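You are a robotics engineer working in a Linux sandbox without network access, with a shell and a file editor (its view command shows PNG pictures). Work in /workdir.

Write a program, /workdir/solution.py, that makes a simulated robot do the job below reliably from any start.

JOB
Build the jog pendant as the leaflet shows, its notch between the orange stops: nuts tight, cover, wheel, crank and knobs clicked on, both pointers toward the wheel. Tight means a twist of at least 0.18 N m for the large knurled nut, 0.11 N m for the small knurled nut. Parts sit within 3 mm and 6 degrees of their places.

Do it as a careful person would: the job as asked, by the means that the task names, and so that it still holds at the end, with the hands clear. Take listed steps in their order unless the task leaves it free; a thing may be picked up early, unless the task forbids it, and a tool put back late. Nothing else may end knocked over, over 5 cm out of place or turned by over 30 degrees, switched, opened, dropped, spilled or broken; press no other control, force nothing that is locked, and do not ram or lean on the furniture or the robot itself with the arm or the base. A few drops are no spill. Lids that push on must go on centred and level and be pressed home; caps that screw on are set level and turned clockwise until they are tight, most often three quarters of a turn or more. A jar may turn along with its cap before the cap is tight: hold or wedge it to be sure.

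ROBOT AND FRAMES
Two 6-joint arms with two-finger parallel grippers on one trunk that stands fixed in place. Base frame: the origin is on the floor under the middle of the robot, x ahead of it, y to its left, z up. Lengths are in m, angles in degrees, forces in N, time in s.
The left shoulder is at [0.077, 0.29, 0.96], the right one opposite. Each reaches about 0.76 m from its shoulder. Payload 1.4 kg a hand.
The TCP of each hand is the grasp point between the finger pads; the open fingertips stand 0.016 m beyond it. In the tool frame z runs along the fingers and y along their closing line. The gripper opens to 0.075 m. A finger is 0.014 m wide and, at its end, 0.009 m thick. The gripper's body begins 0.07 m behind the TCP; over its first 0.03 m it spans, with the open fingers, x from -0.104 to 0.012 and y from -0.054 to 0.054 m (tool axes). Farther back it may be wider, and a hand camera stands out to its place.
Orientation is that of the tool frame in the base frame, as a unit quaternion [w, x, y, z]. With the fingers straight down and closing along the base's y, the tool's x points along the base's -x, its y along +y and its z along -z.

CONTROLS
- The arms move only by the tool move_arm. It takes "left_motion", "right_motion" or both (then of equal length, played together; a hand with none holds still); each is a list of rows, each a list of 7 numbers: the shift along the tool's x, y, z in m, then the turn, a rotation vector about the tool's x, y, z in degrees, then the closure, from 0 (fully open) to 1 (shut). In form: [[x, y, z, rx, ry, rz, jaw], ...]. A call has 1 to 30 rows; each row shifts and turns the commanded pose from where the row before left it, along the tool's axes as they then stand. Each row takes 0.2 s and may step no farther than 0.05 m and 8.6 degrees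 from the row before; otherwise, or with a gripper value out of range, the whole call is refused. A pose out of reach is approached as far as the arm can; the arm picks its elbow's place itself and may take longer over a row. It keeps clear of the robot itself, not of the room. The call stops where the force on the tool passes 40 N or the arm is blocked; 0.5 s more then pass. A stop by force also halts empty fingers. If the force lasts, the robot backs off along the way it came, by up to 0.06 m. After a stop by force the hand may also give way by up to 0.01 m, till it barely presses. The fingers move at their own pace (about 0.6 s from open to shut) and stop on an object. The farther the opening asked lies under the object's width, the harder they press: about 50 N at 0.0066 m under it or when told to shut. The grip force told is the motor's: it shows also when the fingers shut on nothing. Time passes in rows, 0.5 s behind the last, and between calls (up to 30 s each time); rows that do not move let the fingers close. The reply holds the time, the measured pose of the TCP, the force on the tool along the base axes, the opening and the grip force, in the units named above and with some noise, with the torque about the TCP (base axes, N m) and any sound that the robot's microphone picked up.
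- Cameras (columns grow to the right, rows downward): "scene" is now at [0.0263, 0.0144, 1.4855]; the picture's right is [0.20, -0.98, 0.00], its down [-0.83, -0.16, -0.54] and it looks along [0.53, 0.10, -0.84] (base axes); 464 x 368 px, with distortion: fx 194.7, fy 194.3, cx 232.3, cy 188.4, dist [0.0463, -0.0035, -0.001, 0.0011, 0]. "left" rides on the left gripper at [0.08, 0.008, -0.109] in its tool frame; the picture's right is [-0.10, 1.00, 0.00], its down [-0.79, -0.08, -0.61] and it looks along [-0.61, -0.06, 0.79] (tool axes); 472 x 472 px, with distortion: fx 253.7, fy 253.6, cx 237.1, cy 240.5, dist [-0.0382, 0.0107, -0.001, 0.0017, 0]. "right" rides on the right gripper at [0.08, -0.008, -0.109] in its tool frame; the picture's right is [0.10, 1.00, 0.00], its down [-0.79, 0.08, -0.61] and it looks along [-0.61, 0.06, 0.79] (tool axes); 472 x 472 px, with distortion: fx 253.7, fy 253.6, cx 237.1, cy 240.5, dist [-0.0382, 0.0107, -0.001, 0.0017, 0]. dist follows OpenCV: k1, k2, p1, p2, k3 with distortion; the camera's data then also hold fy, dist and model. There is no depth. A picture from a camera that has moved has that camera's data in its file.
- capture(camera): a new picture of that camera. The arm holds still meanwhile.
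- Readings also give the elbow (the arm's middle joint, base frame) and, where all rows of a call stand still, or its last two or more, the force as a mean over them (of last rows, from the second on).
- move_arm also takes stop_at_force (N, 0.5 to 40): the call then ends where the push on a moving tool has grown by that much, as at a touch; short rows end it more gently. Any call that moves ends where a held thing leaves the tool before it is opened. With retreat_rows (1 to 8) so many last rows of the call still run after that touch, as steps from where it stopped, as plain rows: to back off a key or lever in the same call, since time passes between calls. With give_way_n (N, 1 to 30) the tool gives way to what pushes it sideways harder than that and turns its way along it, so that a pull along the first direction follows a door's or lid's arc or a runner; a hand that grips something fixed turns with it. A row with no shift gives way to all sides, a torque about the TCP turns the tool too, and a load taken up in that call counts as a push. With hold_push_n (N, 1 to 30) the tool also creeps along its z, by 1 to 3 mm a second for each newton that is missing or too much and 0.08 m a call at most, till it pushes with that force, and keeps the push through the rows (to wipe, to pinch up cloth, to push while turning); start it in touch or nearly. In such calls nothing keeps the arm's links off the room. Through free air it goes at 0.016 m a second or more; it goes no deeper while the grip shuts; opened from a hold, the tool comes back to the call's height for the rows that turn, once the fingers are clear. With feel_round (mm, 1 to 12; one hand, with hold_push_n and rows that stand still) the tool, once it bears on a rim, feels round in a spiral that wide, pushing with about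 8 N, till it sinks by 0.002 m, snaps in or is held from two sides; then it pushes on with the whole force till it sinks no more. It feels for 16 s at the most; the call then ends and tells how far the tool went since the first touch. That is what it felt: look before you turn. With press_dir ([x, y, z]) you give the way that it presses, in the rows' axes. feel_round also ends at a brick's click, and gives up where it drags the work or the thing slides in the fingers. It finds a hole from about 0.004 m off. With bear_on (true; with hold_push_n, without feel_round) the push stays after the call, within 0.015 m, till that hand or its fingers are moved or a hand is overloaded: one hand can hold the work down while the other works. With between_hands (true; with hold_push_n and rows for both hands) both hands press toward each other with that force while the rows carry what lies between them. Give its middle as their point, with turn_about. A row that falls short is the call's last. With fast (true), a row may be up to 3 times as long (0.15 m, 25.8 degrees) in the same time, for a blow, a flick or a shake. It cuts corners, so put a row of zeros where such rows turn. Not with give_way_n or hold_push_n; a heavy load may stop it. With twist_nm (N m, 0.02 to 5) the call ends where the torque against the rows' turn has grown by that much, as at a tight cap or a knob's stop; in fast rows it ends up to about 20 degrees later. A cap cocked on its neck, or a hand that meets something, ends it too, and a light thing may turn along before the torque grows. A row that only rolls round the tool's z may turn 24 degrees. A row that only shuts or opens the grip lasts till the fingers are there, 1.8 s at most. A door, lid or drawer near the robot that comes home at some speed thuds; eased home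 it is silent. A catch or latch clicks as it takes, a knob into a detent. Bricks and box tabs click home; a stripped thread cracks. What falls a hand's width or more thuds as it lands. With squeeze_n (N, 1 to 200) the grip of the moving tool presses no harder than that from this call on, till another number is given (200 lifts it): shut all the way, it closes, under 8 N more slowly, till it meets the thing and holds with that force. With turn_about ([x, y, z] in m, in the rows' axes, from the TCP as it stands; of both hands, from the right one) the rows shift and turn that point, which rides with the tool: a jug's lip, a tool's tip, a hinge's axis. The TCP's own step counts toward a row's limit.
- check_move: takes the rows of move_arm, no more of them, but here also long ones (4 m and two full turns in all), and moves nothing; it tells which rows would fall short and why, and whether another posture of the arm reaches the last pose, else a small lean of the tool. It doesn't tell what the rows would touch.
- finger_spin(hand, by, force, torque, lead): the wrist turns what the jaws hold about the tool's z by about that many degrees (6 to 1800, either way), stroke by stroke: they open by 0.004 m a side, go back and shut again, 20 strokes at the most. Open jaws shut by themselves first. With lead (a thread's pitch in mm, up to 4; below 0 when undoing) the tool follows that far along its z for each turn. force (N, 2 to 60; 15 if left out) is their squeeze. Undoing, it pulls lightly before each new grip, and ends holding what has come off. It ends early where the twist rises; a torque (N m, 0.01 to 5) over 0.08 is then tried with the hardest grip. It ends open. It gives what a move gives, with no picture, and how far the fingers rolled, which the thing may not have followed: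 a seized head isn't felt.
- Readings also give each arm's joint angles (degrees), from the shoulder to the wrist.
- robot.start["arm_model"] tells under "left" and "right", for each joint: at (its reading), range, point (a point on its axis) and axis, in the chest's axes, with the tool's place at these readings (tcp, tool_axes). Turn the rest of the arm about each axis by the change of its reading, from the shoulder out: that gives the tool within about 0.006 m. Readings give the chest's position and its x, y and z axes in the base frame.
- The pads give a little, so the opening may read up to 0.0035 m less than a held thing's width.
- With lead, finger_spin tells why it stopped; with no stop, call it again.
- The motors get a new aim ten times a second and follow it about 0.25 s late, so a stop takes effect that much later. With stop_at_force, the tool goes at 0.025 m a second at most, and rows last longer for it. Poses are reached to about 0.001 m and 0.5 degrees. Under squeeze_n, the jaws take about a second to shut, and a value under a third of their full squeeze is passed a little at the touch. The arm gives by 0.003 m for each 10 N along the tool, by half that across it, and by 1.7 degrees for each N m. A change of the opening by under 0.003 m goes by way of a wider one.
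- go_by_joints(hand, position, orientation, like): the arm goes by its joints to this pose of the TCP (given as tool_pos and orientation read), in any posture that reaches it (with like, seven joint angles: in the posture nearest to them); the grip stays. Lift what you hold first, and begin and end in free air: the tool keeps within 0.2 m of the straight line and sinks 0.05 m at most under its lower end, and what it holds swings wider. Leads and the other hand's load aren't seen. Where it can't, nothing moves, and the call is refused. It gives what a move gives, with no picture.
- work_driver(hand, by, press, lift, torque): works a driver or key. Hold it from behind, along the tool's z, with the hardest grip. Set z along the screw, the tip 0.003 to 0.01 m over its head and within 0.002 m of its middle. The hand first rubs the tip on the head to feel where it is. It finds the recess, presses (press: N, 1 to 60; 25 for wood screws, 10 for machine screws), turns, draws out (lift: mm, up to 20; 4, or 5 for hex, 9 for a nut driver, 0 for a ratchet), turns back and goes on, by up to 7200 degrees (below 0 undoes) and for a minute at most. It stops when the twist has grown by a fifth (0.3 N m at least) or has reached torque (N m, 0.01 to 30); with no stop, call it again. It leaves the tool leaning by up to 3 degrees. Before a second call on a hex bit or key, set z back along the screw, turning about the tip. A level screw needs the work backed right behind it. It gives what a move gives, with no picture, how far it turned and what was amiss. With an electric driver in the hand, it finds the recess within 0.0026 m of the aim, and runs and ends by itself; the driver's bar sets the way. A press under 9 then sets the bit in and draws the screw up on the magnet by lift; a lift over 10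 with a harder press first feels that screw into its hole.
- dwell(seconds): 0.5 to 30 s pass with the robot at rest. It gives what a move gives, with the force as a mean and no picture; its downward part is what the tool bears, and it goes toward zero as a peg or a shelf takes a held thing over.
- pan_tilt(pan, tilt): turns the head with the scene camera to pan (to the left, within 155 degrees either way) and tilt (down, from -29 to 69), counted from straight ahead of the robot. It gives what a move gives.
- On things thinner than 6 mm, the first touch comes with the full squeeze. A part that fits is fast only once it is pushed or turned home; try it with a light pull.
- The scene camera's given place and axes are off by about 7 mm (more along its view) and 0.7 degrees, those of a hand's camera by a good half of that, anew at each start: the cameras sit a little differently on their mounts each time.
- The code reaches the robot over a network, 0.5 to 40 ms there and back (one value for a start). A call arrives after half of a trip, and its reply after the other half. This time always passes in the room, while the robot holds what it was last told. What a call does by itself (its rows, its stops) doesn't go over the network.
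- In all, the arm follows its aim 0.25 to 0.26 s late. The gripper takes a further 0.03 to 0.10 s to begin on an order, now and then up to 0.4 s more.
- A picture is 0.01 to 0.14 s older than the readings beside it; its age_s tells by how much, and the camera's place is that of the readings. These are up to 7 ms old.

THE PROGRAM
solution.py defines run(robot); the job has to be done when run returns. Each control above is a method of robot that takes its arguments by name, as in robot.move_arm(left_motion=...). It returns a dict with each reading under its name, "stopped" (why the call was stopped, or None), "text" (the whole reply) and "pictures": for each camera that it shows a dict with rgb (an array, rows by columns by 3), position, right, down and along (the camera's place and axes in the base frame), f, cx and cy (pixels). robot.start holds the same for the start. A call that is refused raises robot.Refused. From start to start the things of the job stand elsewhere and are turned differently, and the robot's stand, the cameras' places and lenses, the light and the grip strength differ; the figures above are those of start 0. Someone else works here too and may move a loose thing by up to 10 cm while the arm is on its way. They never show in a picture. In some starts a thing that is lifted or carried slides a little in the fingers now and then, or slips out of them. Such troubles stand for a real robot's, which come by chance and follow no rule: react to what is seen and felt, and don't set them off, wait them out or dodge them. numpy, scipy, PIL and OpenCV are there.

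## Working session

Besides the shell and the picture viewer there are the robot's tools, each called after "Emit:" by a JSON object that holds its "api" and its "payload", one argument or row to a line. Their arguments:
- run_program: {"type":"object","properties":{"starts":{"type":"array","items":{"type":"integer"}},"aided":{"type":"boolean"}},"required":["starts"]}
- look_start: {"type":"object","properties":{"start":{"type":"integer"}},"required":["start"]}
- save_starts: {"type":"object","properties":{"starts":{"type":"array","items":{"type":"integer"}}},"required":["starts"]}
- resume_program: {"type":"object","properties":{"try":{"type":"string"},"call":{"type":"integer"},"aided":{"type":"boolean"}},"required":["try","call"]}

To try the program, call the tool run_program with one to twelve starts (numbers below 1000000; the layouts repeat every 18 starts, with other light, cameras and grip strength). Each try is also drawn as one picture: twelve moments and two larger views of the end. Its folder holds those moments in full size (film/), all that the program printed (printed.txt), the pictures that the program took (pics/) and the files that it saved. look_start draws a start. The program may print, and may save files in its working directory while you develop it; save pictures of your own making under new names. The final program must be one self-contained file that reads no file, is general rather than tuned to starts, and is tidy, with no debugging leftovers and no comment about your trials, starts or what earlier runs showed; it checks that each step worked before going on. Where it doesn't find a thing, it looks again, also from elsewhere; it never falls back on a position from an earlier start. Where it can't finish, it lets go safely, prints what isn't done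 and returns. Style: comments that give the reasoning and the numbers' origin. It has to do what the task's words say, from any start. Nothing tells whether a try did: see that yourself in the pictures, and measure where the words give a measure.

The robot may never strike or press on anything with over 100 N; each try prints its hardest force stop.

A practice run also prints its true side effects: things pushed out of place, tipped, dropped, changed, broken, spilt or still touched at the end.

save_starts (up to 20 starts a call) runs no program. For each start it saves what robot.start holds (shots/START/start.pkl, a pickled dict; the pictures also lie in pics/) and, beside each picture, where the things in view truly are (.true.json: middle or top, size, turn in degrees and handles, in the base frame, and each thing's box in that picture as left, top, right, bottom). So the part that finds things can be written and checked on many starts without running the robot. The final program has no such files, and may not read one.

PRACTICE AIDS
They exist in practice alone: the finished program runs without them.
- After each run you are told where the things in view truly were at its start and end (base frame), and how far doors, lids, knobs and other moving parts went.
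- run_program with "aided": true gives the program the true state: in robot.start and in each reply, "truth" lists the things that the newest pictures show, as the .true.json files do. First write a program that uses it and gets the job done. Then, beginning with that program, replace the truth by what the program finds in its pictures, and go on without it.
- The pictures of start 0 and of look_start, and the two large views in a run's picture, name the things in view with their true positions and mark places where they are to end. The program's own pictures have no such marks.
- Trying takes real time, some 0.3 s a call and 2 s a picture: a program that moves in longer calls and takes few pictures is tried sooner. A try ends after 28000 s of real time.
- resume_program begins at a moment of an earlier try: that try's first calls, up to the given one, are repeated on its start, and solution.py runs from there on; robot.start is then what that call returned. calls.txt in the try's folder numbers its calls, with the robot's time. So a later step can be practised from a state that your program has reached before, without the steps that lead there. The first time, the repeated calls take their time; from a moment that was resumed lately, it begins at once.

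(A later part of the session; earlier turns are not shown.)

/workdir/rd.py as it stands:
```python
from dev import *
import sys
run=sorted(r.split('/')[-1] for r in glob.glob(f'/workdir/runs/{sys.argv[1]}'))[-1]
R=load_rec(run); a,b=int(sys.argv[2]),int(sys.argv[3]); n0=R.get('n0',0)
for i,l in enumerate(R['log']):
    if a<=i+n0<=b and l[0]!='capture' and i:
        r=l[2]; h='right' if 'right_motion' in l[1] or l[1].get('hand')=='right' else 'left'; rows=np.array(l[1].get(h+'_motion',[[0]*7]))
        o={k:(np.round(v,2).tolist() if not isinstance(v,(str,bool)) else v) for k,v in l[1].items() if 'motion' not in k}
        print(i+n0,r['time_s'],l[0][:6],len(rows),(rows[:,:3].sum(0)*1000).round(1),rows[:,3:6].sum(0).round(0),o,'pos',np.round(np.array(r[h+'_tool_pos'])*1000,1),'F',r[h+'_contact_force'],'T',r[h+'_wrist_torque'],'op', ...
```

```bash
cd /workdir && cat src/g_plan.py; sed -n 194,285p src/c_parts.py
```

```text
# ---------------------------------------------------------------------------
# Choosing the arm and the grasp that take a thing from where it is to where it should go.
# ---------------------------------------------------------------------------

@dataclasses.dataclass
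class Errand:
    """An arm, its tool's pose in the thing's frame, the width gripped, the opening to come with, and the goal."""

    cost: float
    arm: Arm
    grasp: np.ndarray
    width: float
    opening: float
    rough: bool = False
    goal: np.ndarray = None


def lowest_tip(tool, opening=0.0):
    return apply(tool, [(x, side * (opening / 2 + 9), TIP) for x in (-7, 7) for side in (-1, 1)])[:, 2].min()


def grasps(thing, lean):
    """The grasps with this lean against the thing's own upright: (cost, tool pose in its frame, width)."""
    for tips, width, yaws, cost in thing.kind.grips:
        for yaw in yaws:
            grasp = hand_pose(vec(*tips) + 4 * Z, yaw, lean) @ pose(Z * (4 - TIP))      # about the pads' lower end
            if abs(lean) < 60:
                grasp = shifted(grasp, Z * max(0.0, tips[2] - lowest_tip(grasp)))
            options, height = [(cost, grasp, width)], thing.kind.height
            slope = np.arcsin(np.clip((thing.T @ grasp)[2, 1], -1, 1))
            # A wide thing that leans on its side is taken by two opposite edges, with the hand more nearly upright.
            for roll in slope * vec(0, 0.5, 0.8) if width > 55 and 0.15 < abs(slope) < 1 else ():
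                depth = (width * abs(np.sin(roll)) - height * np.cos(roll)) / 2 + 6
                rolled = pose((*tips[:2], height / 2), grasp[:3, :3] @ rot(X * np.degrees(roll))) @ pose(Z * (depth - TIP))
                options.append((cost + ROUGH + 4 * abs(roll), rolled, width * np.cos(roll) + height * abs(np.sin(roll))))
            # A rod that lies on its side may be taken askew: it turns into line as the fingers shut.
            for askew in (-25, 25) if thing.kind is CRANK and tilt_of(thing.T) > 45 else ():
                options.append((ROUGH, pose(tips, rot(thing.T[2, :3] * askew)) @ shifted(grasp, -vec(*tips)), width + 8))
            for price, tool, span in options:
                under = 0.3 - lowest_tip(thing.T @ tool, span + 8)
                if under < 3.5 and (thing.T @ tool)[2, 2] < -0.5:
                    yield price, shifted(tool, thing.T[2, :3] * max(0.0, under)), span


def tipped(kind, grasp, width, roll=0):
    """How a thing is set down at the origin from this grasp, rolled over by that much toward -x or, if round, any way.

    It is left tipped as far as the hand needs, to fall the rest by itself.
    """
    closing = unit(grasp[:3, 1] * (1, 1, 0))
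    R = swing(grasp[:3, 1], closing)
    lean = np.degrees(np.arctan2(*-(R @ grasp[:3, :3])[2, ::2]))
    final = np.clip(lean + roll * (closing[1] if kind.turn else -1), -30, 50)
    T = on_mat(kind, turned(kind, pose(), rotvec(rot(closing * (lean - final)) @ R)))
    return shifted(T, Z * max(0.0, 0.3 - apply(T @ grasp, finger_points(round(width + 8)))[:, 2].min()))


class Planner:
    """Weighs up hand poses for one thing. A cost of 1 is a slight drawback, 10 a real risk."""

    def __init__(self, bench, thing):
        self.bench, self.thing, self.known = bench, thing, {}

    def room_for(self, tool, width, gaps):
        """The opening that leaves the most room on both sides of the fingers, and that room."""
        def room(gap):
            points = apply(tool, hand_points(width + 2 * gap))
            return min(self.bench.clearance(points, self.thing), points[:len(UNDERSIDE), 2].min() + 6)
        shut = room(0) + 1
        return max((min(gap, room(gap), shut), min(width + 2 * gap, FULL_OPENING)) for gap in gaps)

    def effort(self, arm, tool, width, gaps, rise):
        """The cost of working at this pose and of rising from it, with the best opening; None if it can't be."""
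        key = (arm.side, width, gaps, *np.round(tool[:3] * (20, 20, 20, 1)).ravel())
            self.known[key] = None
            q = arm.solve(tool, margin=4.0) if abs(wrap(yaw_of(tool @ pose(yaw=180)) - arm.bearing(tool[:3, 3]))) < 135 else None
            if q is not None and arm.solve(shifted(tool, Z * rise), margin=1.0) is not None:
                room, opening = self.room_for(tool, width, gaps)
                overshoot = self.bench.overshoot(tool, opening)
                if room > 0 and overshoot < 10:
                    cost = (q[5] / 100) ** 4 + (q[5] / 150) ** 2 + ((q[4] - 90) / 35) ** 2 + (max(0, 56 - q[2]) / 8) ** 2
                    cost += (max(0, max(gaps) - room) / 2.5) ** 2 + (max(0, overshoot + 5) / 5) ** 2
                    self.known[key] = cost + self.bench.misgivings(arm, tool), opening

    def best(self, goals, rise, stiffness, rough=False, roll=0):
        """The cheapest errand to one of the (cost, pose) goals, cheapest first. Leaning by stiffness degrees costs 1.

        A rough errand only has to leave the thing on the mat, rolled over by that much.
        """
        kind, best = self.thing.kind, None
        upright = tilt_of(self.thing.T) < 45
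        leans = (-30, -20, 30, 40, 45, 50, 54, 58) if roll else [*range(-30, 51, 10), 35, 45]
        for lean in sorted(leans if upright else range(-130, 131, 10), key=abs):
            base, picks = (lean / stiffness) ** 2 if upright else abs(lean) / 30, []
            if best and base >= best.cost:
                break
            for arm, (extra, grasp, width) in itertools.product(self.bench.arms, grasps(self.thing, lean)):
                effort = (rough and not roll or extra < ROUGH) and self.effort(arm, self.thing.T @ grasp, width, (3, 4.5, 7), 40)
                if effort:
                    picks.append(Errand(base + extra + effort[0], arm, grasp, width, effort[1], extra >= ROUGH))
            for pick in sorted(picks, key=lambda pick: pick.cost)[:12]:
                tip = tipped(kind, pick.grasp, pick.width, roll) if rough and kind is not CRANK else pose()
                short = abs(tilt_of(tip) - roll)
                pick.cost += (short / (4 + kind.slack / 4)) ** 2
                for cost, goal in goals if short < kind.slack else ():
                    if best and pick.cost + cost >= best.cost:
                        break
                    effort = self.effort(pick.arm, goal @ tip @ pick.grasp, pick.width, (2.5,), rise)
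                    if effort and (not best or pick.cost + cost + effort[0] < best.cost):
                        best = dataclasses.replace(pick, cost=pick.cost + cost + effort[0], goal=goal @ tip)
        return best

    def onward(self, arm, goals):
        """The cheapest errand to one of the goals for the arm that already holds the thing."""
        grasp, width, errands = inv(arm.hold), arm.width, []
        for cost, goal in goals:
            goal = goal @ tipped(self.thing.kind, grasp, width)
            effort = self.effort(arm, goal @ grasp, width, (4,), 30)
            if effort:
                errands.append(Errand(cost + effort[0], arm, grasp, width, effort[1], goal=goal))
            if len(errands) > 20:
                break
        return min(errands, key=lambda errand: errand.cost, default=None)

    def free_places(self, fitter):
        """Places on the mat from which the arm called fitter can take the thing upright, as (cost, pose), best first."""
        kind, spots, goals = self.thing.kind, self.bench.mat, []
        on_mat_map = cKDTree(spots)
        far = np.linalg.norm(spots - fitter.shoulder[:2], axis=1)
        costs = np.maximum(0, np.maximum(far - 490, 290 - far)) / 15 + np.linalg.norm(spots - self.thing.T[:2, 3], axis=1) / 200
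        costs += np.maximum(0, np.abs(spots[:, 1]) - 280) / 40      # the hand is hemmed in at the bench's sides
        others = cKDTree(np.vstack([apply(other.T, other.kind.skin)[:, :2]
                                    for other in self.bench.things if other is not self.thing]))
        inside = np.array([self.bench.clearance(np.array([[*spot, z] for z in (2, 8)]), self.thing) < 1 for spot in spots])
        for yaw in range(0, 360, 15 if kind.radius > 50 else 30):
            corners = apply(pose(yaw=yaw), kind.shape.corners)
            outline = spots[:, None] + np.vstack([halo_of(corners, 0, 30)[:, :2] * share
                                                  for share in ((1, 0.75, 0.5, 0.25) if kind.radius > 20 else (1, 0.5))])
            free = (others.query(outline)[0].min(axis=1) > (6 if kind.radius > 50 else 14)) & ~inside
            free &= (on_mat_map.query(outline)[0].max(axis=1) < 11) & (costs < 6)
            for k in sorted(np.flatnonzero(free), key=costs.__getitem__)[:12]:
                twist = max(0, abs(wrap(yaw - fitter.bearing(np.r_[spots[k], 0]))) - 95) / 5 + abs(wrap(yaw)) / 180
                goals.append((costs[k] + twist * (kind.turn == 360 and not kind.roll), pose(np.r_[spots[k], 0], yaw=yaw)))
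        return sorted(goals, key=lambda goal: goal[0])

    def aside(self, fitter):
        return self.best(self.free_places(fitter), 30, 20, rough=True)

    def cost_from(self, T, *task):
        """The cost of the best errand with the task's goals, rise and stiffness, were the thing at T."""
        start, self.thing.T = self.thing.T, T
        errand, self.thing.T = self.best(*task), start
        return errand.cost if errand else 40

    def detour(self, fitter, *task):
        """An errand that stands the thing on a free place from which the task is easy."""
        places, options = self.free_places(fitter), []
        while len(options) < 5 and all(onward > 6 for onward, _ in options):
            errand = self.best(places, 30, 20, rough=True)
            if errand is None:
                break
            options.append((self.cost_from(levelled(self.thing.kind, errand.goal), *task), errand))
            places = [(cost, T) for cost, T in places if np.linalg.norm(gap(T, errand.goal)) > 60]
        return min(options, key=lambda option: option[0] + option[1].cost, default=(0, None))[1]

    def swivel(self, fitter, *task):
        """The like for a thing that is left standing or lying as it is, and only moved and turned."""
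        centred, spots = shifted(levelled(self.thing.kind, self.thing.T), -self.thing.middle * (1, 1, 0)), []
        for _, place in self.free_places(fitter):
            if len(spots) < 4 and all(np.linalg.norm(place[:3, 3] - spot) > 50 for spot in spots):
                spots.append(place[:3, 3])
        places = [pose(spot, yaw=yaw) @ centred for spot in spots for yaw in range(0, 360, 30)]
        places = sorted(((self.cost_from(T, *task), T) for T in places), key=lambda place: place[0])
        return self.best([(cost, T) for cost, T in places if cost < 40], 30, 20, rough=True)
class Kind:
    """A kind of thing.

    turn: the smallest turn about z after which it looks the same (0 if round).
    grips: each the place of the fingertips, the width between them, the yaws of the tool that suit, and a cost.
    """

    def __init__(self, name, shape, turn, grips=(), count=1):
        self.name, self.shape, self.turn, self.grips, self.count = name, shape, turn, grips, count
        shape.round = turn == 0
        shape.corners[shape.corners[:, 2] < 1.2, 2] = 0     # below the bevels
        self.height = shape.corners[:, 2].max()
        self.radius = np.linalg.norm(shape.corners[:, :2], axis=1).max()
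        self.middle = Z * self.height / 2
        self.envelope = ConvexHull(shape.corners).equations
        self.skin = np.vstack([shape.points[::2], shape.corners[ConvexHull(shape.corners).vertices]])
        self.stances, self.may_lean = [pose()], False
        self.part, self.falls = self, []    # what it is when it stands upright, and what it may be after a fall
        self.roll, self.slack = 0, 2 * self.radius      # see Toppled


class Toppled(Kind):
    """A part that has fallen over by tilt toward x, as a kind of its own that stands on the origin.

    centre: the height on the part's axis that comes to lie over the origin.
    slack: by how much a roll back toward upright may fall short, so that the part surely goes the rest by itself.
    paints: in the part's own frame. The first is on what is now its top.
    """

    def __init__(self, part, tilt, centre, slack, turn, grips, *paints, body=None):
        shape, self.stance = copy.copy(body or part.shape), pose(R=rot(Y * tilt)) @ pose(-Z * centre)
        self.stance[2, 3] -= apply(self.stance, np.vstack(shape.hulls))[:, 2].min()
        shape.paints = [(colour, grid(*spots)) for colour, *spots in paints]
        super().__init__(f"{part.name} tipped by {tilt} degrees", shape.moved(self.stance), turn, grips)
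        self.part, self.roll, self.slack = part, 90 if tilt == 180 else tilt, slack


ACROSS, ALONG, ALL_ROUND = (0, 180), (90, 270), range(0, 360, 15)
ROUGH = 6       # the cost of a grip that only serves to get a thing out of a corner
LENGTHWISE = [(0, 0), (-22, 0.5), (22, 0.5), (-45, ROUGH), (45, ROUGH), (-62, ROUGH + 2), (62, ROUGH + 2)]


def rim_grips(width):
    """A thin round thing is best taken with the fingertips at its very bottom."""
    return [((0, 0, 0.3), width, ALL_ROUND, 0), ((0, 0, 2), width, ALL_ROUND, 3)]


CRADLE = Kind("cradle", cradle_shape(), 360)
SHELL = Kind("back shell", shell_shape(), 360,
             [((x, 0, 5), 57.7, ACROSS, cost) for x, cost in LENGTHWISE]
             + [((20, y, 8.5), 2.7, ACROSS, ROUGH) for y in (-27.7, 27.7)])    # by one wall
BOARD = Kind("circuit board", board_shape(), 360, [((7.9, 0, 6), 23.8, ACROSS, 0), ((7.9, 0, 9), 10.8, ALONG, 0.5)])
SWITCH = Kind("rotary switch", switch_shape(), 90,
              [((0, 0, 8), 19.8, ACROSS + ALONG, 0), ((0, 0, 20), 9.8, ALL_ROUND, ROUGH)], count=2)
ENCODER = Kind("encoder", encoder_shape(), 0, [((0, 0, 10.5), 35, ALL_ROUND, 0)])
GLAND = Kind("cable gland", gland_shape(), 360,
             [((-2, 0, 6), 18.8, ACROSS, 0), ((-4.2, 0, 1.5), 35.8, ALONG, ROUGH),
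              ((-2, 0, 5), 33, (25, 40, 140, 155, 205, 220, 320, 335), ROUGH + 2)])     # askew, by its corners
COVER = Kind("front cover", cover_shape(), 360, [((x, 0, 2), 57.8, ACROSS, cost) for x, cost in LENGTHWISE])
RING = Kind("scale ring", washer_shape(26.95, 7.9, 1.1, 5, "metal"), 0, rim_grips(54.8))
SMALL_NUT = Kind("small nut", washer_shape(11.2, 5.55, 0.2, 7.65, "metal"), 0, rim_grips(22.3), count=2)
LARGE_NUT = Kind("large nut", washer_shape(12.9, 7.35, 0.9, 7.8, "brass"), 0, rim_grips(25.1))
WHEEL = Kind("hand wheel", wheel_shape(), 360, rim_grips(45.6))
KNOB = Kind("knob", knob_shape(), 360, [((0, 0, 3), 19.8, ALL_ROUND, 0)], count=2)
CRANK = Kind("crank", crank_shape(), 0, [((0, 0, 13), 12, ALL_ROUND, 0)])
REST = Kind("board rest", rest_shape(), 180)
PEG = Kind("ring peg", peg_shape(), 0)
BLOCK = Kind("crank block", block_shape(), 90)
LOOSE_KINDS = [SHELL, BOARD, SWITCH, ENCODER, GLAND, COVER, RING, SMALL_NUT, LARGE_NUT, WHEEL, KNOB, CRANK,
               REST, PEG, BLOCK]
BOARD.may_lean = RING.may_lean = LARGE_NUT.may_lean = True
BOARD.stances.append(pose(Z * 12))
RING.stances.append(pose(Z * 12))
CRANK.stances.append(pose((-13, 0, 4.8), rot(Y * 86.5)))

# The slacks are about half of the angle from which the part still falls back on its foot.
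SWITCH.falls = [Toppled(SWITCH, 90, 10, 22, 360, [((0, 0, 3), 19.8, ACROSS, 0)], ("navy", [-9.8], (-6, 0, 6), (3, 9, 15)))]
ENCODER.falls = [Toppled(ENCODER, tilt, 10, 42, 360, [((0, 0, 10), 35, ACROSS, 0)],
                         ("mirrored mat", [-17.8], (-8, 0, 8), (3, 9, 15)))
                 for tilt in (90, 118)]     # on its side, and on its rim and the tip of its shaft
BORE = "hole", (-1, 1), (-1, 1), [0.2]
KNOB.falls = [Toppled(KNOB, 90, 8, 25, 360, [((0, 0, 2.5), 19.8, ACROSS, 0)],
                      ("metal", [-9.65], (-4, 0, 4), (2, 7, 12)), BORE, ("shade", (-6, 0, 6), (-5, 5), [0.2]),
                      ("shaded blue", (-4, 0, 4), (-4.5, 4.5), [15.8]), body=knob_body()),
              Toppled(KNOB, 180, 8, 25, 0, [((0, 0, 3), 19.8, ALL_ROUND, 0)],
                      ("metal", (-6, 6), (-4, 0, 4), [0.2]), BORE, body=knob_body())]
UPSIDE_DOWN = {}    # a nut looks the same either way up, so this is only found out on its thread
for nut in (SMALL_NUT, LARGE_NUT):
    (metal, _), across = nut.shape.paints[0], nut.grips[0][1]
    nut.falls = [Toppled(nut, 90, 4, 45, 180, [((0, 0, 4), across, ACROSS, 0), ((0, 0, 10), 7.5, ALONG, ROUGH)],
                         (metal, [-nut.radius], (-5, 0, 5), (2.5, 5.5)))]
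    UPSIDE_DOWN[nut] = Toppled(nut, 180, 4, 15, 0, nut.grips[:1], (metal, (-7, 7), (-7, 7), [0.2]))
```

```bash
cd /workdir && sed -n 1104,1152p runs/037_start46/log.txt | cut -c1-170; python3 rd.py 037_start46 831 856 | cut -c1-200; cat show.py
```

```text
 828 1383s look  #294
 830 1386s look right off=[-0.0 -0.0 0.0 -0.0 0.0 0.0] q=0.40 n=455
 830 1386s look  #295
 830 1386s inspect small nut 0.50 [-0.8 0.4 -1.4 0.1 -0.0 -0.0] tilt 0.13 [58.8 -344.3 2.4] #295
 830 1386s direct 13.62
 830 1386s relay small nut right 10.66 [-25.0 -170.0 0.0] 120.00 lean 45.00 tilt 0.00
 836 1406s look  #296
 836 1406s refit small nut 0.31 [55.5 -341.0 2.6] q=0.31 n=81 #296
 836 1406s   descend 17.98 [-4.2 1.4 -0.2 -0.2 0.3 0.1]
 838 1407s look  #297
 838 1407s refit small nut 0.31 [55.0 -338.9 2.1] q=0.31 n=80 #297
 838 1407s   descend 9.98 [-0.6 3.8 1.6 -0.3 0.0 0.1]
 840 1409s look  #298
 840 1409s refit small nut 0.26 [56.4 -342.8 1.7] q=0.26 n=81 #298
 840 1409s   descend 9.98 [-0.1 -2.5 -0.8 0.0 0.4 0.1]
 842 1410s look  #299
 842 1410s refit small nut 0.27 [56.5 -343.0 2.3] q=0.27 n=80 #299
 842 1410s   descend 9.98 [1.0 -0.6 1.3 0.2 0.1 0.1]
 844 1412s look  #300
 844 1412s refit small nut 0.27 [56.8 -343.7 2.3] q=0.27 n=80 #300
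 844 1412s   descend 9.98 [1.6 -3.0 0.1 0.2 0.1 -0.1]
 846 1414s look  #301
 846 1414s refit small nut 0.29 [57.7 -347.0 1.0] q=0.29 n=80 #301
 846 1414s   descend 9.98 [2.6 -3.5 2.1 0.2 -0.0 0.1]
 848 1415s look  #302
 848 1415s refit small nut 0.32 [56.6 -342.1 1.3] q=0.32 n=80 #302
 848 1415s   descend 9.98 [-0.3 1.3 0.5 0.0 -0.0 -0.0]
 853 1420s look  #303
 853 1420s refit small nut 0.38 [58.0 -346.0 0.6] q=0.38 n=80 #303
 853 1420s down [0.4 -2.5 2.8 0.0 -0.3 -0.3] tips -0.48 3.60
 854 1421s grip 0.20 22.30
 855 1422s TROUBLE the fingers did not get the small nut properly
 860 1430s look  #304
 862 1434s look right off=[-0.0 -0.0 0.0 0.0 0.0 0.0] q=0.40 n=451
 862 1434s look  #305
 862 1434s inspect small nut 0.02 [4.9 -8.8 -0.4 -0.1 0.1 0.0] tilt 0.02 [63.0 -354.8 4.0] #305
 864 1437s look right off=[-0.0 0.0 0.0 -0.0 0.0 0.0] q=0.39 n=200
 864 1437s look  #306
 864 1437s   candidate small nut 0.53 [70.8 -378.7 4.0]
 864 1437s   candidate small nut tipped by 90 degrees 0.31 [-2.0 -376.3 11.1]
 864 1437s   candidate small nut 0.23 [219.3 -226.9 3.5]
 864 1437s   candidate small nut 0.19 [223.3 -218.0 3.6]
 864 1437s   candidate small nut tipped by 90 degrees 0.18 [-51.1 -218.9 11.2]
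 864 1437s   candidate small nut tipped by 90 degrees 0.18 [-64.0 -225.7 11.1]
 864 1437s found l nut 0.53 | missing
 866 1440s look  #307
 866 1440s inspect small nut 0.54 [-0.2 0.7 0.3 -0.0 -0.0 -0.0] tilt 0.06 [70.5 -378.0 4.3] #307
 866 1440s direct None
 866 1440s TROUBLE no arm can take the small nut to its place
831 1395.2 move_a 1 [0. 0. 0.] [0. 0. 0.] {'squeeze_n': 200} pos [ 521.5 -130.9  839.9] F [-1.1, 0.4, -1.8] T [-0.01, -0.07, -0.02] op 0.0362 
832 1397.5 move_a 6 [-30.1  43.1   6.9] [ 0. -0.  0.] {} pos [505.  -78.9 841.7] F [-6.3, -3.5, -1.7] T [0.1, -0.04, 0.01] op 0.0362 
833 1402.4 move_a 22 [59.1 14.6 26.3] [ 36. -11. 125.] {} pos [460.6 -94.4 807.2] F [-1.5, -1.9, 0.3] T [0.02, -0.01, 0.0] op 0.0362 
834 1404.2 move_a 6 [-52.1  26.6  49.2] [-0.  0.  2.] {} pos [ 502.8 -154.8  801.3] F [-6.4, -3.2, -0.2] T [0.04, -0.04, -0.06] op 0.0362 
835 1405.7 move_a 5 [20.8  1.5 22.2] [-0.  0.  0.] {} pos [ 506.  -152.5  778.2] F [-0.7, -0.9, 0.3] T [-0.02, 0.04, 0.02] op 0.0362 
837 1407.2 move_a 4 [ 7.5 -3.5  4.3] [ 0. -0. -0.] {} pos [ 502.8 -154.2  768. ] F [5.5, 2.4, -1.0] T [-0.04, 0.05, 0.05] op 0.0362 
839 1408.9 move_a 5 [ 0.9  0.2 -2.2] [-0. -0. -0.] {} pos [ 504.2 -152.7  770.9] F [1.1, -0.1, 1.3] T [-0.04, 0.03, 0.04] op 0.0362 
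841 1410.4 move_a 4 [-0.5 -0.3  0.9] [ 0.  0. -0.] {} pos [ 502.7 -153.   767.8] F [-1.6, -0.9, -0.2] T [0.01, -0.01, -0.01] op 0.0362 
843 1412.1 move_a 5 [-0.6  0.3 -0.1] [-0.  0. -0.] {} pos [ 502.3 -152.1  768.4] F [4.9, 2.1, -0.4] T [0.0, 0.07, 0.03] op 0.0362 
845 1413.5 move_a 4 [-1.   0.3  0.9] [0. 0. 0.] {} pos [ 501.9 -153.6  766.1] F [1.2, 0.8, 0.2] T [0.01, 0.0, 0.01] op 0.0362 
847 1415.3 move_a 5 [-1.8  0.6  0.5] [-0.  0.  0.] {} pos [ 503.7 -155.3  767.7] F [-2.8, -0.8, 0.2] T [0.02, -0.01, -0.01] op 0.0362 
849 1416.8 move_a 4 [7.2 0.3 7.6] [-0. -0.  0.] {} pos [ 505.3 -153.1  759.5] F [-9.3, -5.3, 2.4] T [0.0, -0.09, -0.03] op 0.0362 
850 1417.7 move_a 2 [2.7 0.1 2.9] [-0. -0.  0.] {} pos [ 503.6 -155.6  754.6] F [-0.7, 0.5, 1.1] T [0.03, -0.02, -0.06] op 0.0362 
851 1418.7 move_a 2 [2.7 0.1 2.9] [-0. -0.  0.] {} pos [ 503.7 -155.4  754.4] F [-3.4, -1.9, 2.5] T [0.04, -0.06, -0.04] op 0.0362 
852 1419.6 move_a 2 [2.7 0.1 2.9] [-0. -0.  0.] {} pos [ 505.2 -154.3  754.1] F [-3.0, -1.0, 3.6] T [0.05, -0.03, -0.04] op 0.0362 
854 1420.7 move_a 1 [0. 0. 0.] [0. 0. 0.] {} pos [ 504.6 -155.1  755.2] F [0.0, 1.0, 4.3] T [0.03, 0.1, -0.04] op 0.0002 
855 1421.8 move_a 1 [0. 0. 0.] [0. 0. 0.] {} pos [ 517.1 -151.2  756.8] F [2.0, 1.0, 2.6] T [-0.04, 0.05, 0.0] op 0.0358 
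856 1423.6 move_a 1 [0. 0. 0.] [0. 0. 0.] {'squeeze_n': 200} pos [207.5 282.8 947.3] F [3.3, -0.5, 0.3] T [0.01, -0.02, 0.01] op 0.0442 
from dev import *
import sys
# show.py run mode ids..   mode: f full, c crop x3 near fingers, m medium; append n = no edges
run,mode=sys.argv[1:3]; ids=[int(x) for x in sys.argv[3:]]
run=sorted(_r.split('/')[-1] for _r in glob.glob(f'/workdir/runs/{run}'))[-1]
o=dict(f=dict(cols=3),s=dict(cols=4,scale=.75),c=dict(cols=3,crop=(155,130,320,290),scale=3),m=dict(cols=2,crop=(95,40,380,300),scale=2.4),t=dict(cols=4,crop=(175,150,300,275),scale=3))[mode[0]]
show(run,ids,edges='n' not in mode,**o)
```

```bash
cd /workdir && sed -n 820,880p runs/037_start47/log.txt | cut -c1-170; sed -n 955,1000p runs/037_start47/log.txt | cut -c1-170; python3 rd.py 037_start47 621 632 | cut -c1-200
```

```text
 612  980s look left off=[2.5 1.5 -1.8 -0.2 -0.0 0.3] q=0.58 n=295
 612  980s look  #220
 614  983s look left off=[-1.7 -1.9 -1.7 0.8 -0.3 -0.2] q=0.49 n=2075
 614  983s look  #221
 614  983s inspect front cover 0.62 [-0.4 -0.6 0.3 -0.5 0.2 0.0] tilt 0.74 [-41.4 -129.6 6.9] #221
 616  987s look  #222
 618  991s look left off=[-0.9 -0.5 -3.5 1.0 -0.4 -0.1] q=0.59 n=1022
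 618  991s look  #223
 620  995s look left off=[-1.0 2.3 -2.2 0.4 0.3 0.1] q=0.69 n=73
 620  995s look  #224
 620  995s inspect scale ring 0.49 [0.1 -1.5 1.3 -0.0 2.2 0.9] tilt 21.47 [-104.2 -170.8 13.4] #223
 620  995s relay scale ring left 1.48 [-40.0 100.0 0.0] 30.00 lean 0.00 tilt 0.00
 623 1005s look left off=[1.7 1.0 -5.8 0.5 -0.8 -0.1] q=0.56 n=1077
 623 1005s look  #225
 623 1005s refit scale ring 0.58 [-104.0 -168.3 9.9] q=0.58 n=162 #225
 623 1005s   descend 28 [-3.4 3.0 -0.4 2.9 0.9 -0.1]
 625 1006s look left off=[2.2 0.8 -5.6 0.5 -0.8 0.1] q=0.56 n=1116
 625 1006s look  #226
 625 1006s refit scale ring 0.57 [-104.1 -168.5 10.4] q=0.57 n=162 #226
 625 1006s   descend 20 [-0.1 -0.5 0.1 0.7 -0.4 -0.3]
 627 1009s look left off=[2.2 1.0 -5.2 0.2 -0.9 -0.0] q=0.58 n=673
 627 1009s look  #227
 627 1009s refit scale ring 0.57 [-104.1 -168.5 10.9] q=0.57 n=162 #227
 629 1010s look left off=[1.8 1.2 -4.8 0.2 -0.8 0.0] q=0.59 n=624
 629 1010s look  #228
 629 1010s refit scale ring 0.57 [-104.1 -168.5 11.7] q=0.57 n=162 #228
 629 1010s down [0.1 -0.6 -1.5 0.8 -0.6 -0.5] tips 11.27 2.60
 630 1011s grip 0.00 54.80
 631 1012s TROUBLE the fingers did not get the scale ring properly
 636 1019s look left off=[-1.4 -1.1 -0.4 0.6 -0.3 -0.2] q=0.61 n=2157
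 636 1019s look  #229
 638 1023s look left off=[-1.2 -2.0 -0.2 0.3 -0.2 -0.3] q=0.60 n=1959
 638 1023s look  #230
 640 1026s look left off=[0.1 -1.7 0.6 0.2 -0.3 -0.4] q=0.58 n=1850
 640 1026s look  #231
 640 1026s refit rotary switch 0.65 [-43.7 -1.0 22.7] q=0.65 n=276 #231
 640 1026s seated rotary switch 0.65 [-0.3 -0.6 -0.5 -0.5 0.3 0.1] [-43.7 -1.0 22.7] [True, True, True] #231
 640 1026s refit rotary switch 0.63 [-9.2 -1.2 22.9] q=0.63 n=335 #231
 640 1026s seated rotary switch 0.63 [0.2 -0.6 -0.3 -0.2 -0.8 0.2] [-9.2 -1.2 22.9] [True, True, True] #231
 640 1026s refit encoder 0.65 [46.5 -1.1 25.0] q=0.64 n=534 #231
 640 1026s seated encoder 0.64 [-0.1 -0.1 1.8 0.1 0.7 -0.0] [46.5 -1.1 25.0] [True, True, True] #231
 640 1026s refit cable gland 0.59 [-85.1 -0.0 18.2] q=0.59 n=211 #231
 640 1026s seated cable gland 0.59 [-1.0 0.4 -0.9 0.9 -0.6 0.1] [-85.1 -0.0 18.2] [True, True, True] #231
 642 1030s look left off=[2.8 2.3 -1.9 -0.2 0.0 0.4] q=0.57 n=336
 642 1030s look  #232
 644 1034s look left off=[-1.1 -1.8 -1.4 0.9 -0.3 -0.3] q=0.52 n=2001
 644 1034s look  #233
 644 1034s inspect front cover 0.57 [0.4 0.7 -0.5 0.4 -0.2 -0.2] tilt 0.30 [-41.0 -129.0 6.4] #233
 646 1038s look  #234
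 648 1042s look left off=[-0.7 -1.0 -2.8 0.8 -0.3 -0.2] q=0.57 n=1034
 648 1042s look  #235
 650 1045s look  #236
 650 1045s inspect scale ring 0.04 [11.2 6.9 -11.9 -24.6 -1.7 -0.0] tilt 0.08 [-93.0 -161.6 2.2] #235
 652 1047s look left off=[2.8 1.3 -0.7 -0.6 0.0 0.5] q=0.58 n=255
 652 1047s look  #237
 654 1051s look left off=[-1.5 -2.4 -1.5 0.8 -0.3 -0.2] q=0.52 n=1997
 654 1051s look  #238
 654 1051s inspect front cover 0.54 [-0.1 -0.0 0.4 -0.8 0.2 0.0] tilt 1.15 [-41.0 -128.9 6.8] #238
 654 1051s direct 0.10
 654 1051s errand cover left 0.10 yaw 4.64 lean 0.00 open 71.80
 657 1055s look left off=[0.4 -0.3 -1.7 0.9 -0.3 0.0] q=0.48 n=698
 701 1118s look left off=[-1.3 -1.8 1.3 0.5 0.2 -0.2] q=0.57 n=317
 701 1118s look  #256
 703 1121s look left off=[-0.4 0.1 -0.5 -0.6 -0.0 -0.0] q=0.51 n=1224
 703 1121s look  #257
 705 1123s look left off=[1.1 -1.1 1.6 -0.1 -0.2 -0.3] q=0.53 n=439
 705 1123s look  #258
 707 1125s look  #259
 709 1128s look  #260
 711 1130s look  #261
 716 1141s look right off=[-1.0 -0.5 -0.9 -0.1 0.1 0.2] q=0.55 n=499
 716 1141s look  #262
 718 1144s look right off=[-0.0 0.0 0.0 -0.0 -0.0 -0.0] q=0.38 n=999
 718 1144s look  #263
 720 1146s look right off=[-0.2 1.4 1.2 0.2 -0.0 -0.2] q=0.47 n=707
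 720 1146s look  #264
 722 1150s look right off=[-0.4 1.5 -0.2 0.1 0.1 0.1] q=0.58 n=361
 722 1150s look  #265
 724 1152s look right off=[-0.3 1.6 0.7 0.2 0.1 0.3] q=0.56 n=121
 724 1152s look  #266
 726 1156s look  #267
 726 1156s   candidate scale ring 0.51 [211.8 -218.2 20.1]
 726 1156s   candidate scale ring 0.35 [218.8 -230.6 18.8]
 726 1156s found  ring 0.51 | missing
 728 1166s look  #268
 730 1168s look  #269
 732 1170s look  #270
 732 1170s inspect scale ring 0.27 [-0.4 13.4 3.3 9.1 9.6 -2.0] tilt 50.29 [211.6 -205.1 23.1] #269
 734 1174s look  #271
 734 1174s   candidate scale ring 0.57 [224.0 -79.6 19.0]
 734 1174s   candidate scale ring 0.52 [210.8 -233.9 23.5]
 734 1174s   candidate scale ring 0.48 [218.6 -149.2 18.5]
 734 1174s   candidate scale ring 0.34 [263.0 -86.6 14.6]
 734 1174s   candidate scale ring 0.24 [241.1 -240.0 17.8]
 734 1174s   candidate scale ring 0.20 [251.6 -143.3 19.5]
 734 1174s found  ring 0.57 | missing
 738 1187s look  #272
 740 1190s look  #273
 742 1193s look  #274
 742 1193s inspect scale ring 0.56 [-8.3 -0.4 11.7 -1.4 2.2 1.4] tilt 44.46 [215.7 -79.9 30.6] #273
 742 1193s direct None
 744 1204s look  #275
 746 1207s look left off=[-1.7 -0.5 -2.8 0.5 0.2 -0.1] q=0.60 n=79
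 746 1207s look  #276
 746 1207s inspect hand wheel 0.56 [-0.2 -1.8 0.4 0.5 0.2 -0.5] tilt 0.47 [179.7 -97.8 7.0] #276
 746 1207s trued hand wheel [0.1 0.2]
 746 1207s relay hand wheel left 5.12 [65.0 -140.0 0.0] -30.00 lean 35.00 tilt 0.00
621 1002.0 move_a 1 [0. 0. 0.] [0. 0. 0.] {'squeeze_n': 200} pos [276.3  31.7 861. ] F [-0.5, 0.6, -0.2] T [-0.01, 0.01, -0.02] op 0.0692 
622 1004.8 move_a 11 [-22.3 -16.6  68. ] [-19.  45. -23.] {} pos [294.9  -5.  798. ] F [-1.9, 3.7, -0.2] T [-0.05, 0.04, -0.01] op 0.0692 
624 1006.4 move_a 4 [ 2.7 -1.7  9.4] [-2.  2.  0.] {} pos [289.4  -1.1 790.7] F [-1.2, 2.7, 0.8] T [-0.04, 0.02, -0.03] op 0.0692 
626 1008.6 move_a 7 [-4.  -4.9 15.7] [0. 0. 0.] {} pos [289.3  -3.1 774.4] F [-0.9, 1.3, 1.2] T [0.03, 0.02, 0.0] op 0.0692 
628 1009.8 move_a 2 [-0.6 -1.   2.7] [0. 0. 0.] {} pos [290.2  -2.6 773.2] F [-1.2, 1.2, 2.6] T [-0.15, -0.02, 0.06] op 0.069 
630 1011.1 move_a 1 [0. 0. 0.] [0. 0. 0.] {} pos [289.3  -2.2 774.1] F [-1.0, 1.3, 2.2] T [0.03, 0.03, 0.01] op 0.0 
631 1012.2 move_a 1 [0. 0. 0.] [0. 0. 0.] {} pos [289.8  -1.9 773.5] F [-1.1, 2.2, 1.0] T [-0.01, -0.03, 0.0] op 0.0692 
632 1013.1 move_a 1 [0. 0. 0.] [0. 0. 0.] {'squeeze_n': 200} pos [291.3  -1.6 774.9] F [0.4, 0.9, 0.9] T [-0.01, -0.02, -0.01] op 0.075 
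```

View /workdir/runs/037_start47/film.png

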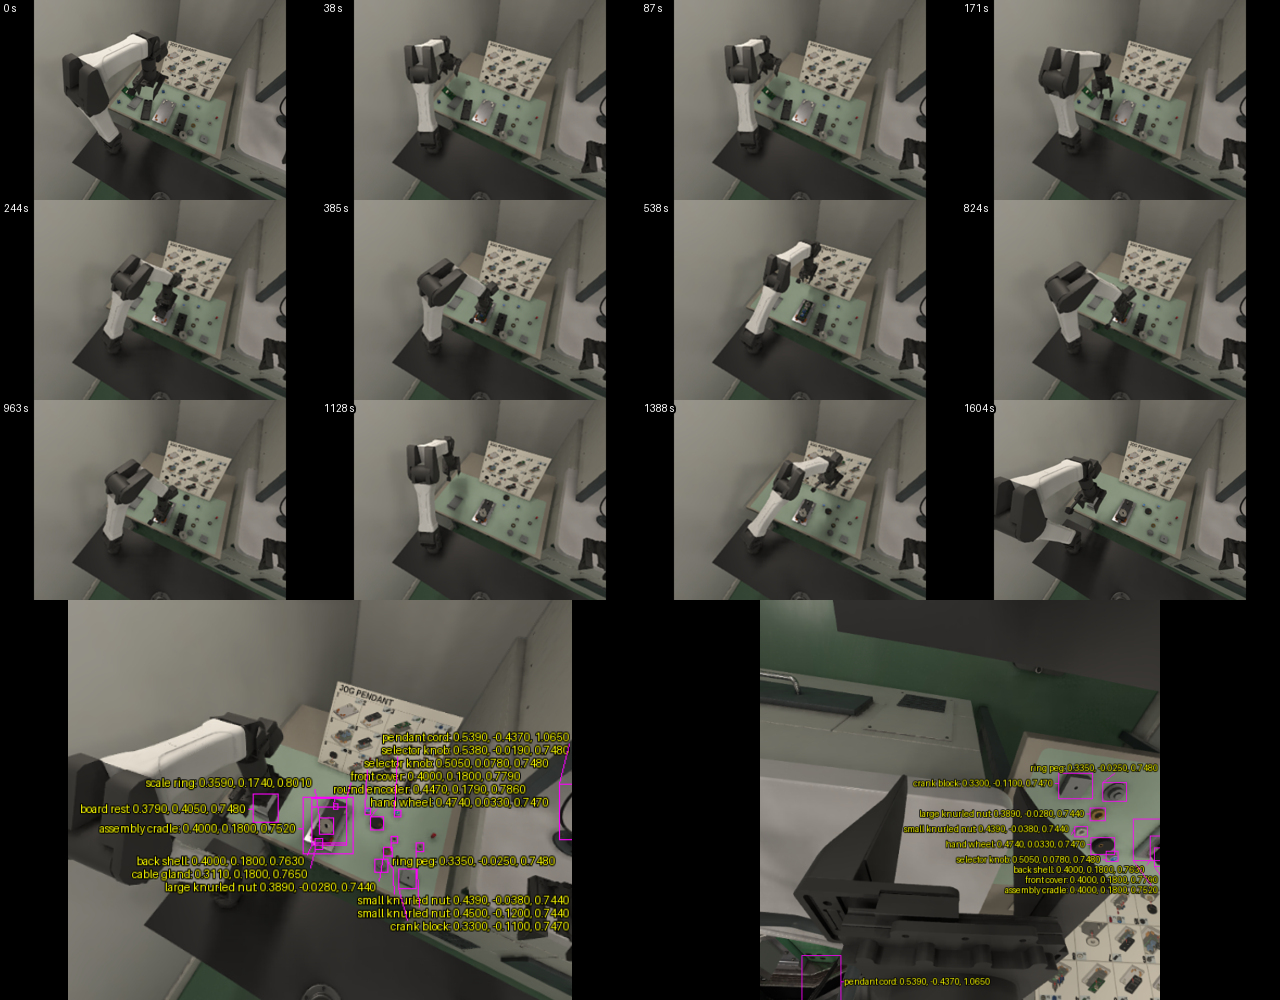

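```bash
cd /workdir && python3 show.py 037_start47 f 225 228 233 235 238 241 && cp v/a.png v/a47.png && python3 show.py 037_start46 f 295 296 300 303 306 307 && cp v/a.png v/a46.png; cat src/f_bench.py
```

```text
# ---------------------------------------------------------------------------
# The bench: what lies where, and moving over it.
# ---------------------------------------------------------------------------

EXTENT = (-220, -500), (350, 500)       # the part of the bench, round the cradle, that the arms can reach


class Bench:
    def __init__(self, robot):
        self.link = Link(robot)
        self.arms = [Arm(self.link, side) for side in ("left", "right")]
        self.cradle = Thing(CRADLE, pose())
        self.cradle.fixed = True
        self.things = [self.cradle]
        self.room = None        # a map of the distance from what is known to be free of walls and the leaflet
        self.mat = None         # the points of a grid at which the mat showed
        self.edges = None       # its lowest and highest x and y
        self.last_goal = None   # the arm that moved last, and where to
        self.shunned = []       # such pairs that led to trouble, each with a cost

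    def bodies(self, *but):
        return [thing.body for thing in self.things if thing not in but]

    def loose(self, kind):
        return [thing for thing in self.things if thing.kind.part is kind and not thing.fixed]

    def missing(self):
        return [kind for kind in LOOSE_KINDS
                for _ in range(kind.count - sum(thing.kind.part is kind for thing in self.things))]

    # --- Looking

    def look(self, arm):
        """A picture, with its camera's pose tied to the cradle where enough of that shows."""
        arm.drift = pose()
        view, tool, covariance = arm.view(), arm.tool(), arm.uncertainty()
        if arm.held:
            arm.held.T = tool @ arm.hold
        fixed = [thing for thing in self.things if thing.fixed]
        bodies, doubt = self.bodies(*fixed), np.sqrt(np.trace(covariance[:3, :3]))
        if len(view.edges([thing.body for thing in fixed], bodies)[0]) > 50:
            fit = locate([view], CRADLE.shape, [pose()], np.linalg.inv(covariance), 2 * doubt + 2, bodies, mean=pose(),
                         search=10 if len(arm.sightings) < 6 else 5, riders=[thing.body for thing in fixed[1:]])
            if fit.quality > 0.44:
                view.anchored = True
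                if not arm.held and all(np.abs(q - arm.joints()).max() > 8 for q, _, _ in arm.sightings):
                    arm.learn(inv(tool) @ fit.T, fit.information)
                view.cam = inv(fit.T) @ view.cam
                arm.drift = inv(fit.T) @ tool @ inv(arm.tool())
            dbg("look", arm.side, fit=fit, off=gap(view.cam @ inv(arm.mount), tool), quiet=True)
        dbg("look ", view=view, quiet=True)
        if arm.held:
            arm.held.T = arm.tool() @ arm.hold
        return view

    def vantage(self, arm, target, distance, turn=0.0, above=18.0, slant=0.0):
        """A pose from which the camera sees the target that many degrees above the fingers, or None.

        The hand leans by slant. As far as reach and room demand it, it leans otherwise, turns less, or keeps off
        the side of the bench.
        """
        sight = rot(Y * above) @ unit(Z * TIP - arm.mount[:3, 3])
        options = itertools.product((0, 10, 20, 30, 40), (1, 0.5, 0), (0, 30, 60, 90))
        for lean, share, aside in sorted(options, key=lambda option: abs(option[0] - slant) / 12 - 2 * option[1] + option[2] / 25):
            R = hand_pose(Z, arm.bearing(target) + share * turn, lean)[:3, :3]
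            tool = pose(target - Y * aside * np.sign(target[1]) - R @ (distance * sight + arm.mount[:3, 3]), R)
            if self.overshoot(tool, arm.opening()) < 0 and self.misgivings(arm, tool) < 5 and \
                    self.clearance(self.hand(arm, tool)) > 15 and arm.solve(tool, bend=42) is not None:
                return tool
        return None

    def look_at(self, arm, target, distance, turns, **manner):
        views, last = [], None
        for turn in turns:
            tool = self.vantage(arm, target, distance, turn, **manner)
            if tool is not None and (last is None or np.linalg.norm(gap(tool, last)) > 10):
                self.travel(arm, tool)
                views.append(self.look(arm))
                last = tool
        return views

    def find_cradle(self):
        """Make the cradle the origin. The hands start a good 0.2 m over the bench, and the head looks at it."""
        head = told_camera(self.link.state["pictures"]["scene"])
        for arm in self.arms:
            start = arm.tool()
            aim = apply(head, Z * (start[2, 3] - 220 - head[2, 3]) / head[2, 2])
            for x, y in ((-150, 0), (-60, 0), (-270, 0), (-200, 130), (-200, -130)):
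                lookouts = [hand_pose((aim[0] + x - 2 * lean, aim[1] + y, start[2, 3]), 0, lean) for lean in (0, 15, 30)]
                for lookout in [T for T in lookouts if arm.solve(T) is not None][:1]:
                    self.clear_way(arm)
                    arm.move(lookout)
                    fit = find_cradle(arm.view())
                    dbg("cradle", fit.quality, fit.T[:3, 3], tilt_of(fit.T))
                    if fit.quality > 0.4:
                        seen = inv(arm.tool()) @ fit.T
                        for each in self.arms:
                            each.base = inv(pose(fit.T[:3, 3], yaw=yaw_of(fit.T)))
                        arm.learn(seen, fit.information)
                        return
        raise Trouble("the cradle was not found")

    def calibrate(self, arm):
        """Learn the arm's errors from views of the cradle, and return these."""
        views, outward = [], 1 if arm.side == "left" else -1
        for x, distance, turn in ((0, 330, 0), (-20, 270, 0), (20, 260, -45), (0, 250, 45), (-30, 230, 90), (50, 230, 0)):
            tool = self.vantage(arm, X * x, distance, outward * turn)
            if tool is None:
                continue
            self.travel(arm, tool)
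            if not views:
                arm.measure_mount()
            if not arm.sightings:
                fit = find_cradle(arm.view())
                if fit.quality < 0.4:
                    continue
                arm.learn(inv(arm.tool()) @ fit.T, fit.information)
            views.append(self.look(arm))
        if len(arm.sightings) < 3:
            arm.forget()
            raise Trouble(f"the {arm.side} hand's camera did not get a good sight of the cradle")
        return views

    def note_mat(self, views):
        """Where the mat shows, the bench is free of walls and the leaflet; so is the floor between it and the robot."""
        plan = Plan(views, *EXTENT)
        region, (x, y) = plan.mat_region(), np.moveaxis(plan.grid, -1, 0)
        self.mat = plan.grid[::6, ::6][region[::6, ::6]]
        self.edges = plan.grid[region].min(axis=0), plan.grid[region].max(axis=0)
        free = np.maximum.accumulate(region[::-1])[::-1]
        free |= (x < x[region].min()) & (y < self.arms[0].shoulder[1] + 90)
        self.room = cv2.distanceTransform(np.uint8(~free), cv2.DIST_L2, 5) * Plan.CELL

    def outside(self, points):
        """How far the points lie outside the free room, seen from above."""
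        cells = np.clip((points[..., :2] - EXTENT[0]) / Plan.CELL, 0, np.array(self.room.shape) - 1).astype(int)
        return self.room[cells[..., 0], cells[..., 1]]

    def survey(self, shift=(0, 0), turn=0.0, floors=(0,)):
        """Look over the whole mat, each arm over its own side, and take stock."""
        views = []
        for arm, side in zip(self.arms, (1, -1)):
            if len(arm.sightings) < 3:
                views += self.calibrate(arm)
                self.note_mat(views)
            for x, y in ((150, 60), (-30, 90), (-30, 210), (150, 190), (140, 310), (-30, 320)):
                views += self.look_at(arm, vec(x + shift[0], side * y + shift[1], 0), 260, [turn - side * 15])
                if y > 150:
                    self.note_mat(views)
        self.take_stock(views, *EXTENT, floors)

    def take_stock(self, views, low, high, floors=(0,)):
        """Forget the things that the views show to be gone, and add the missing ones that they show."""
        for thing in [thing for thing in self.things if not thing.fixed and not any(a.held is thing for a in self.arms)]:
            bodies = self.bodies(thing)
            good = best_views(views, thing.kind, thing.T, bodies, 2, least=0.6)
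            if good and not locate(good, thing.kind.shape, [thing.T], PROPPED, 6, bodies).plausible:
                dbg("gone", thing.kind.name, thing.middle)
                self.things.remove(thing)
        if self.missing() and views:
            plan = Plan(views, low, high)
            # Things may overhang the mat's edge, but those on the leaflet beyond it are only drawings.
            plan.region = (self.outside(plan.grid) < 25) & (plan.grid[..., 0] > self.edges[0][0] - 30)
            found = identify(plan, self.missing(), self.things, floors)
            self.things += found
            dbg("found", *[f"{t.kind.name[-5:]} {t.quality:.2f}" for t in found], "| missing", *[k.name for k in self.missing()])

    # --- Keeping clear

    def hand(self, arm, tool):
        """Points on the gripper and on what it holds, were the tool there."""
        points = hand_points(arm.opening())
        if arm.held:
            points = np.vstack([points, apply(arm.hold, arm.held.kind.skin)])
        return apply(tool, points)

    def clearance(self, points, *but):
        """How far the points stay from the things, up to 30 mm."""
        least, low = 30.0, points[points[:, 2] < 130]
        for thing in self.things:
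            if thing not in but and not any(arm.held is thing for arm in self.arms):
                local = (low - thing.T[:3, 3]) @ thing.T[:3, :3]
                local = local[((local > thing.kind.shape.low - least) & (local < thing.kind.shape.high + least)).all(axis=1)]
                if len(local):
                    least = min(least, thing.kind.shape.distance(local).min())
        return least

    def overshoot(self, tool, opening):
        """How far the hand and wrist would stand out of the room they are allowed."""
        if self.room is None:
            return -1.0
        points = apply(tool, np.vstack([BULK, finger_points(round(opening))]))
        # The leaflet leans back; but the tray of the machine to the right, which is 140 mm higher than
        # the bench, begins within 30 mm of the mat.
        allowed = np.minimum(15 + 0.25 * points[:, 2], 60)
        right = points[:, 1] < self.edges[0][1]
        allowed[right] = np.where(points[right, 2] < 165, 20, np.where(points[right, 0] < 50, 200, 20))
        # The wall is 65 mm left of the mat, and the wrist's motors stand out by 85 mm toward it.
        wall = max(points[:, 1].max(), apply(tool, WRIST)[1] + 80) - (self.edges[1][1] + 45)
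        return max((self.outside(points) - allowed).max(), wall)

    def misgivings(self, arm, tool):
        """The cost of working where, and as, this arm has met trouble before."""
        return sum(cost for other, T, cost in self.shunned if other is arm and
                   np.linalg.norm(gap(T, tool)[:2]) < 20 + cost and np.linalg.norm(gap(T, tool)[3:]) < 8 + cost / 2)

    def clear_way(self, arm):
        """Park the other arm, high up before its shoulder."""
        for other in self.arms:
            if other is not arm:
                self.park(other)

    def park(self, arm):
        other_side = 0 if arm.side == "left" else -40
        rest = arm.base @ hand_pose(arm.pivots[0] + arm.errors[6:] + (170, other_side, 30))
        if np.linalg.norm(arm.tool()[:3, 3] - rest[:3, 3]) > 40:
            if arm.sightings:
                self.travel(arm, rest, alone=False)
            else:
                arm.move(rest)

    def open_to(self, arm, opening):
        """Give the empty fingers this opening, after rising as far as they need to move freely."""
        swept = np.vstack([finger_points(round(span)) for span in np.linspace(arm.opening(), opening, 8)])
        rise = next((up for up in range(0, 80, 10) if self.clearance(apply(shifted(arm.tool(), Z * up), swept)) > 6), 80)
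        if rise:
            arm.move(arm.within_reach(shifted(arm.tool(), Z * rise))[0])
        arm.jaws(opening, squeeze_n=200)

    def raised(self, arm, tool, level, inward):
        """The pose lifted till hand and load are at that level and drawn off the bench's sides, with its joint angles."""
        sideways = np.clip(tool[1, 3], inward - 360, 360 - inward) - tool[1, 3] if inward else 0
        up, bend = max(0.0, level - self.hand(arm, tool)[:, 2].min()), min(44, arm.within_reach(tool)[1][2] - 1)
        return arm.within_reach(shifted(tool, vec(0, sideways, up)), bend=bend)

    def travel(self, arm, goal, alone=True):
        """Up, over and down to the goal, no higher than needed: what slips out then falls least."""
        if alone:
            self.clear_way(arm)
        start, options, self.last_goal = arm.tool(), [], (arm, goal)
        limit = max(0, *[self.overshoot(T, arm.opening()) for T in (start, goal)]) + 5
        for level, inward in itertools.product((20, 35, 50, 70, 90, 120, 175), (0, 110)):
            try:
                ends, q = zip(*[self.raised(arm, T, level, inward) for T in (start, goal)])
                above = [self.raised(arm, T, level, 0)[0] for T in (start, goal)]
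            except Trouble:
                continue
            way = [pose(ends[0][:3, 3] + t * (ends[1] - ends[0])[:3, 3], arm.model(q[0] + t * (q[1] - q[0]))[0][:3, :3])
                   for t in np.linspace(0, 1, int(np.linalg.norm(gap(*ends)) / 12) + 2)]
            way += [nudged(a, gap(b, a) * t) for a, b in zip(above, ends) for t in (0, 0.25, 0.5, 0.75) if inward]
            fault = max(max(12 - self.clearance(self.hand(arm, T)), self.overshoot(T, arm.opening()) - limit) for T in way)
            options.append((fault, [above[0], *ends, above[1], goal]))
            if fault < 0:
                break
        if not options:
            raise Trouble(f"the {arm.side} arm finds no way to {np.round(goal[:3, 3])}")
        stops = min(options, key=lambda option: option[0])[1]
        for last, T in zip([start] + stops, stops):
            if np.linalg.norm(gap(T, last)) > 1:
                arm.move(T, pace=28.0 if arm.held else 40.0)
```

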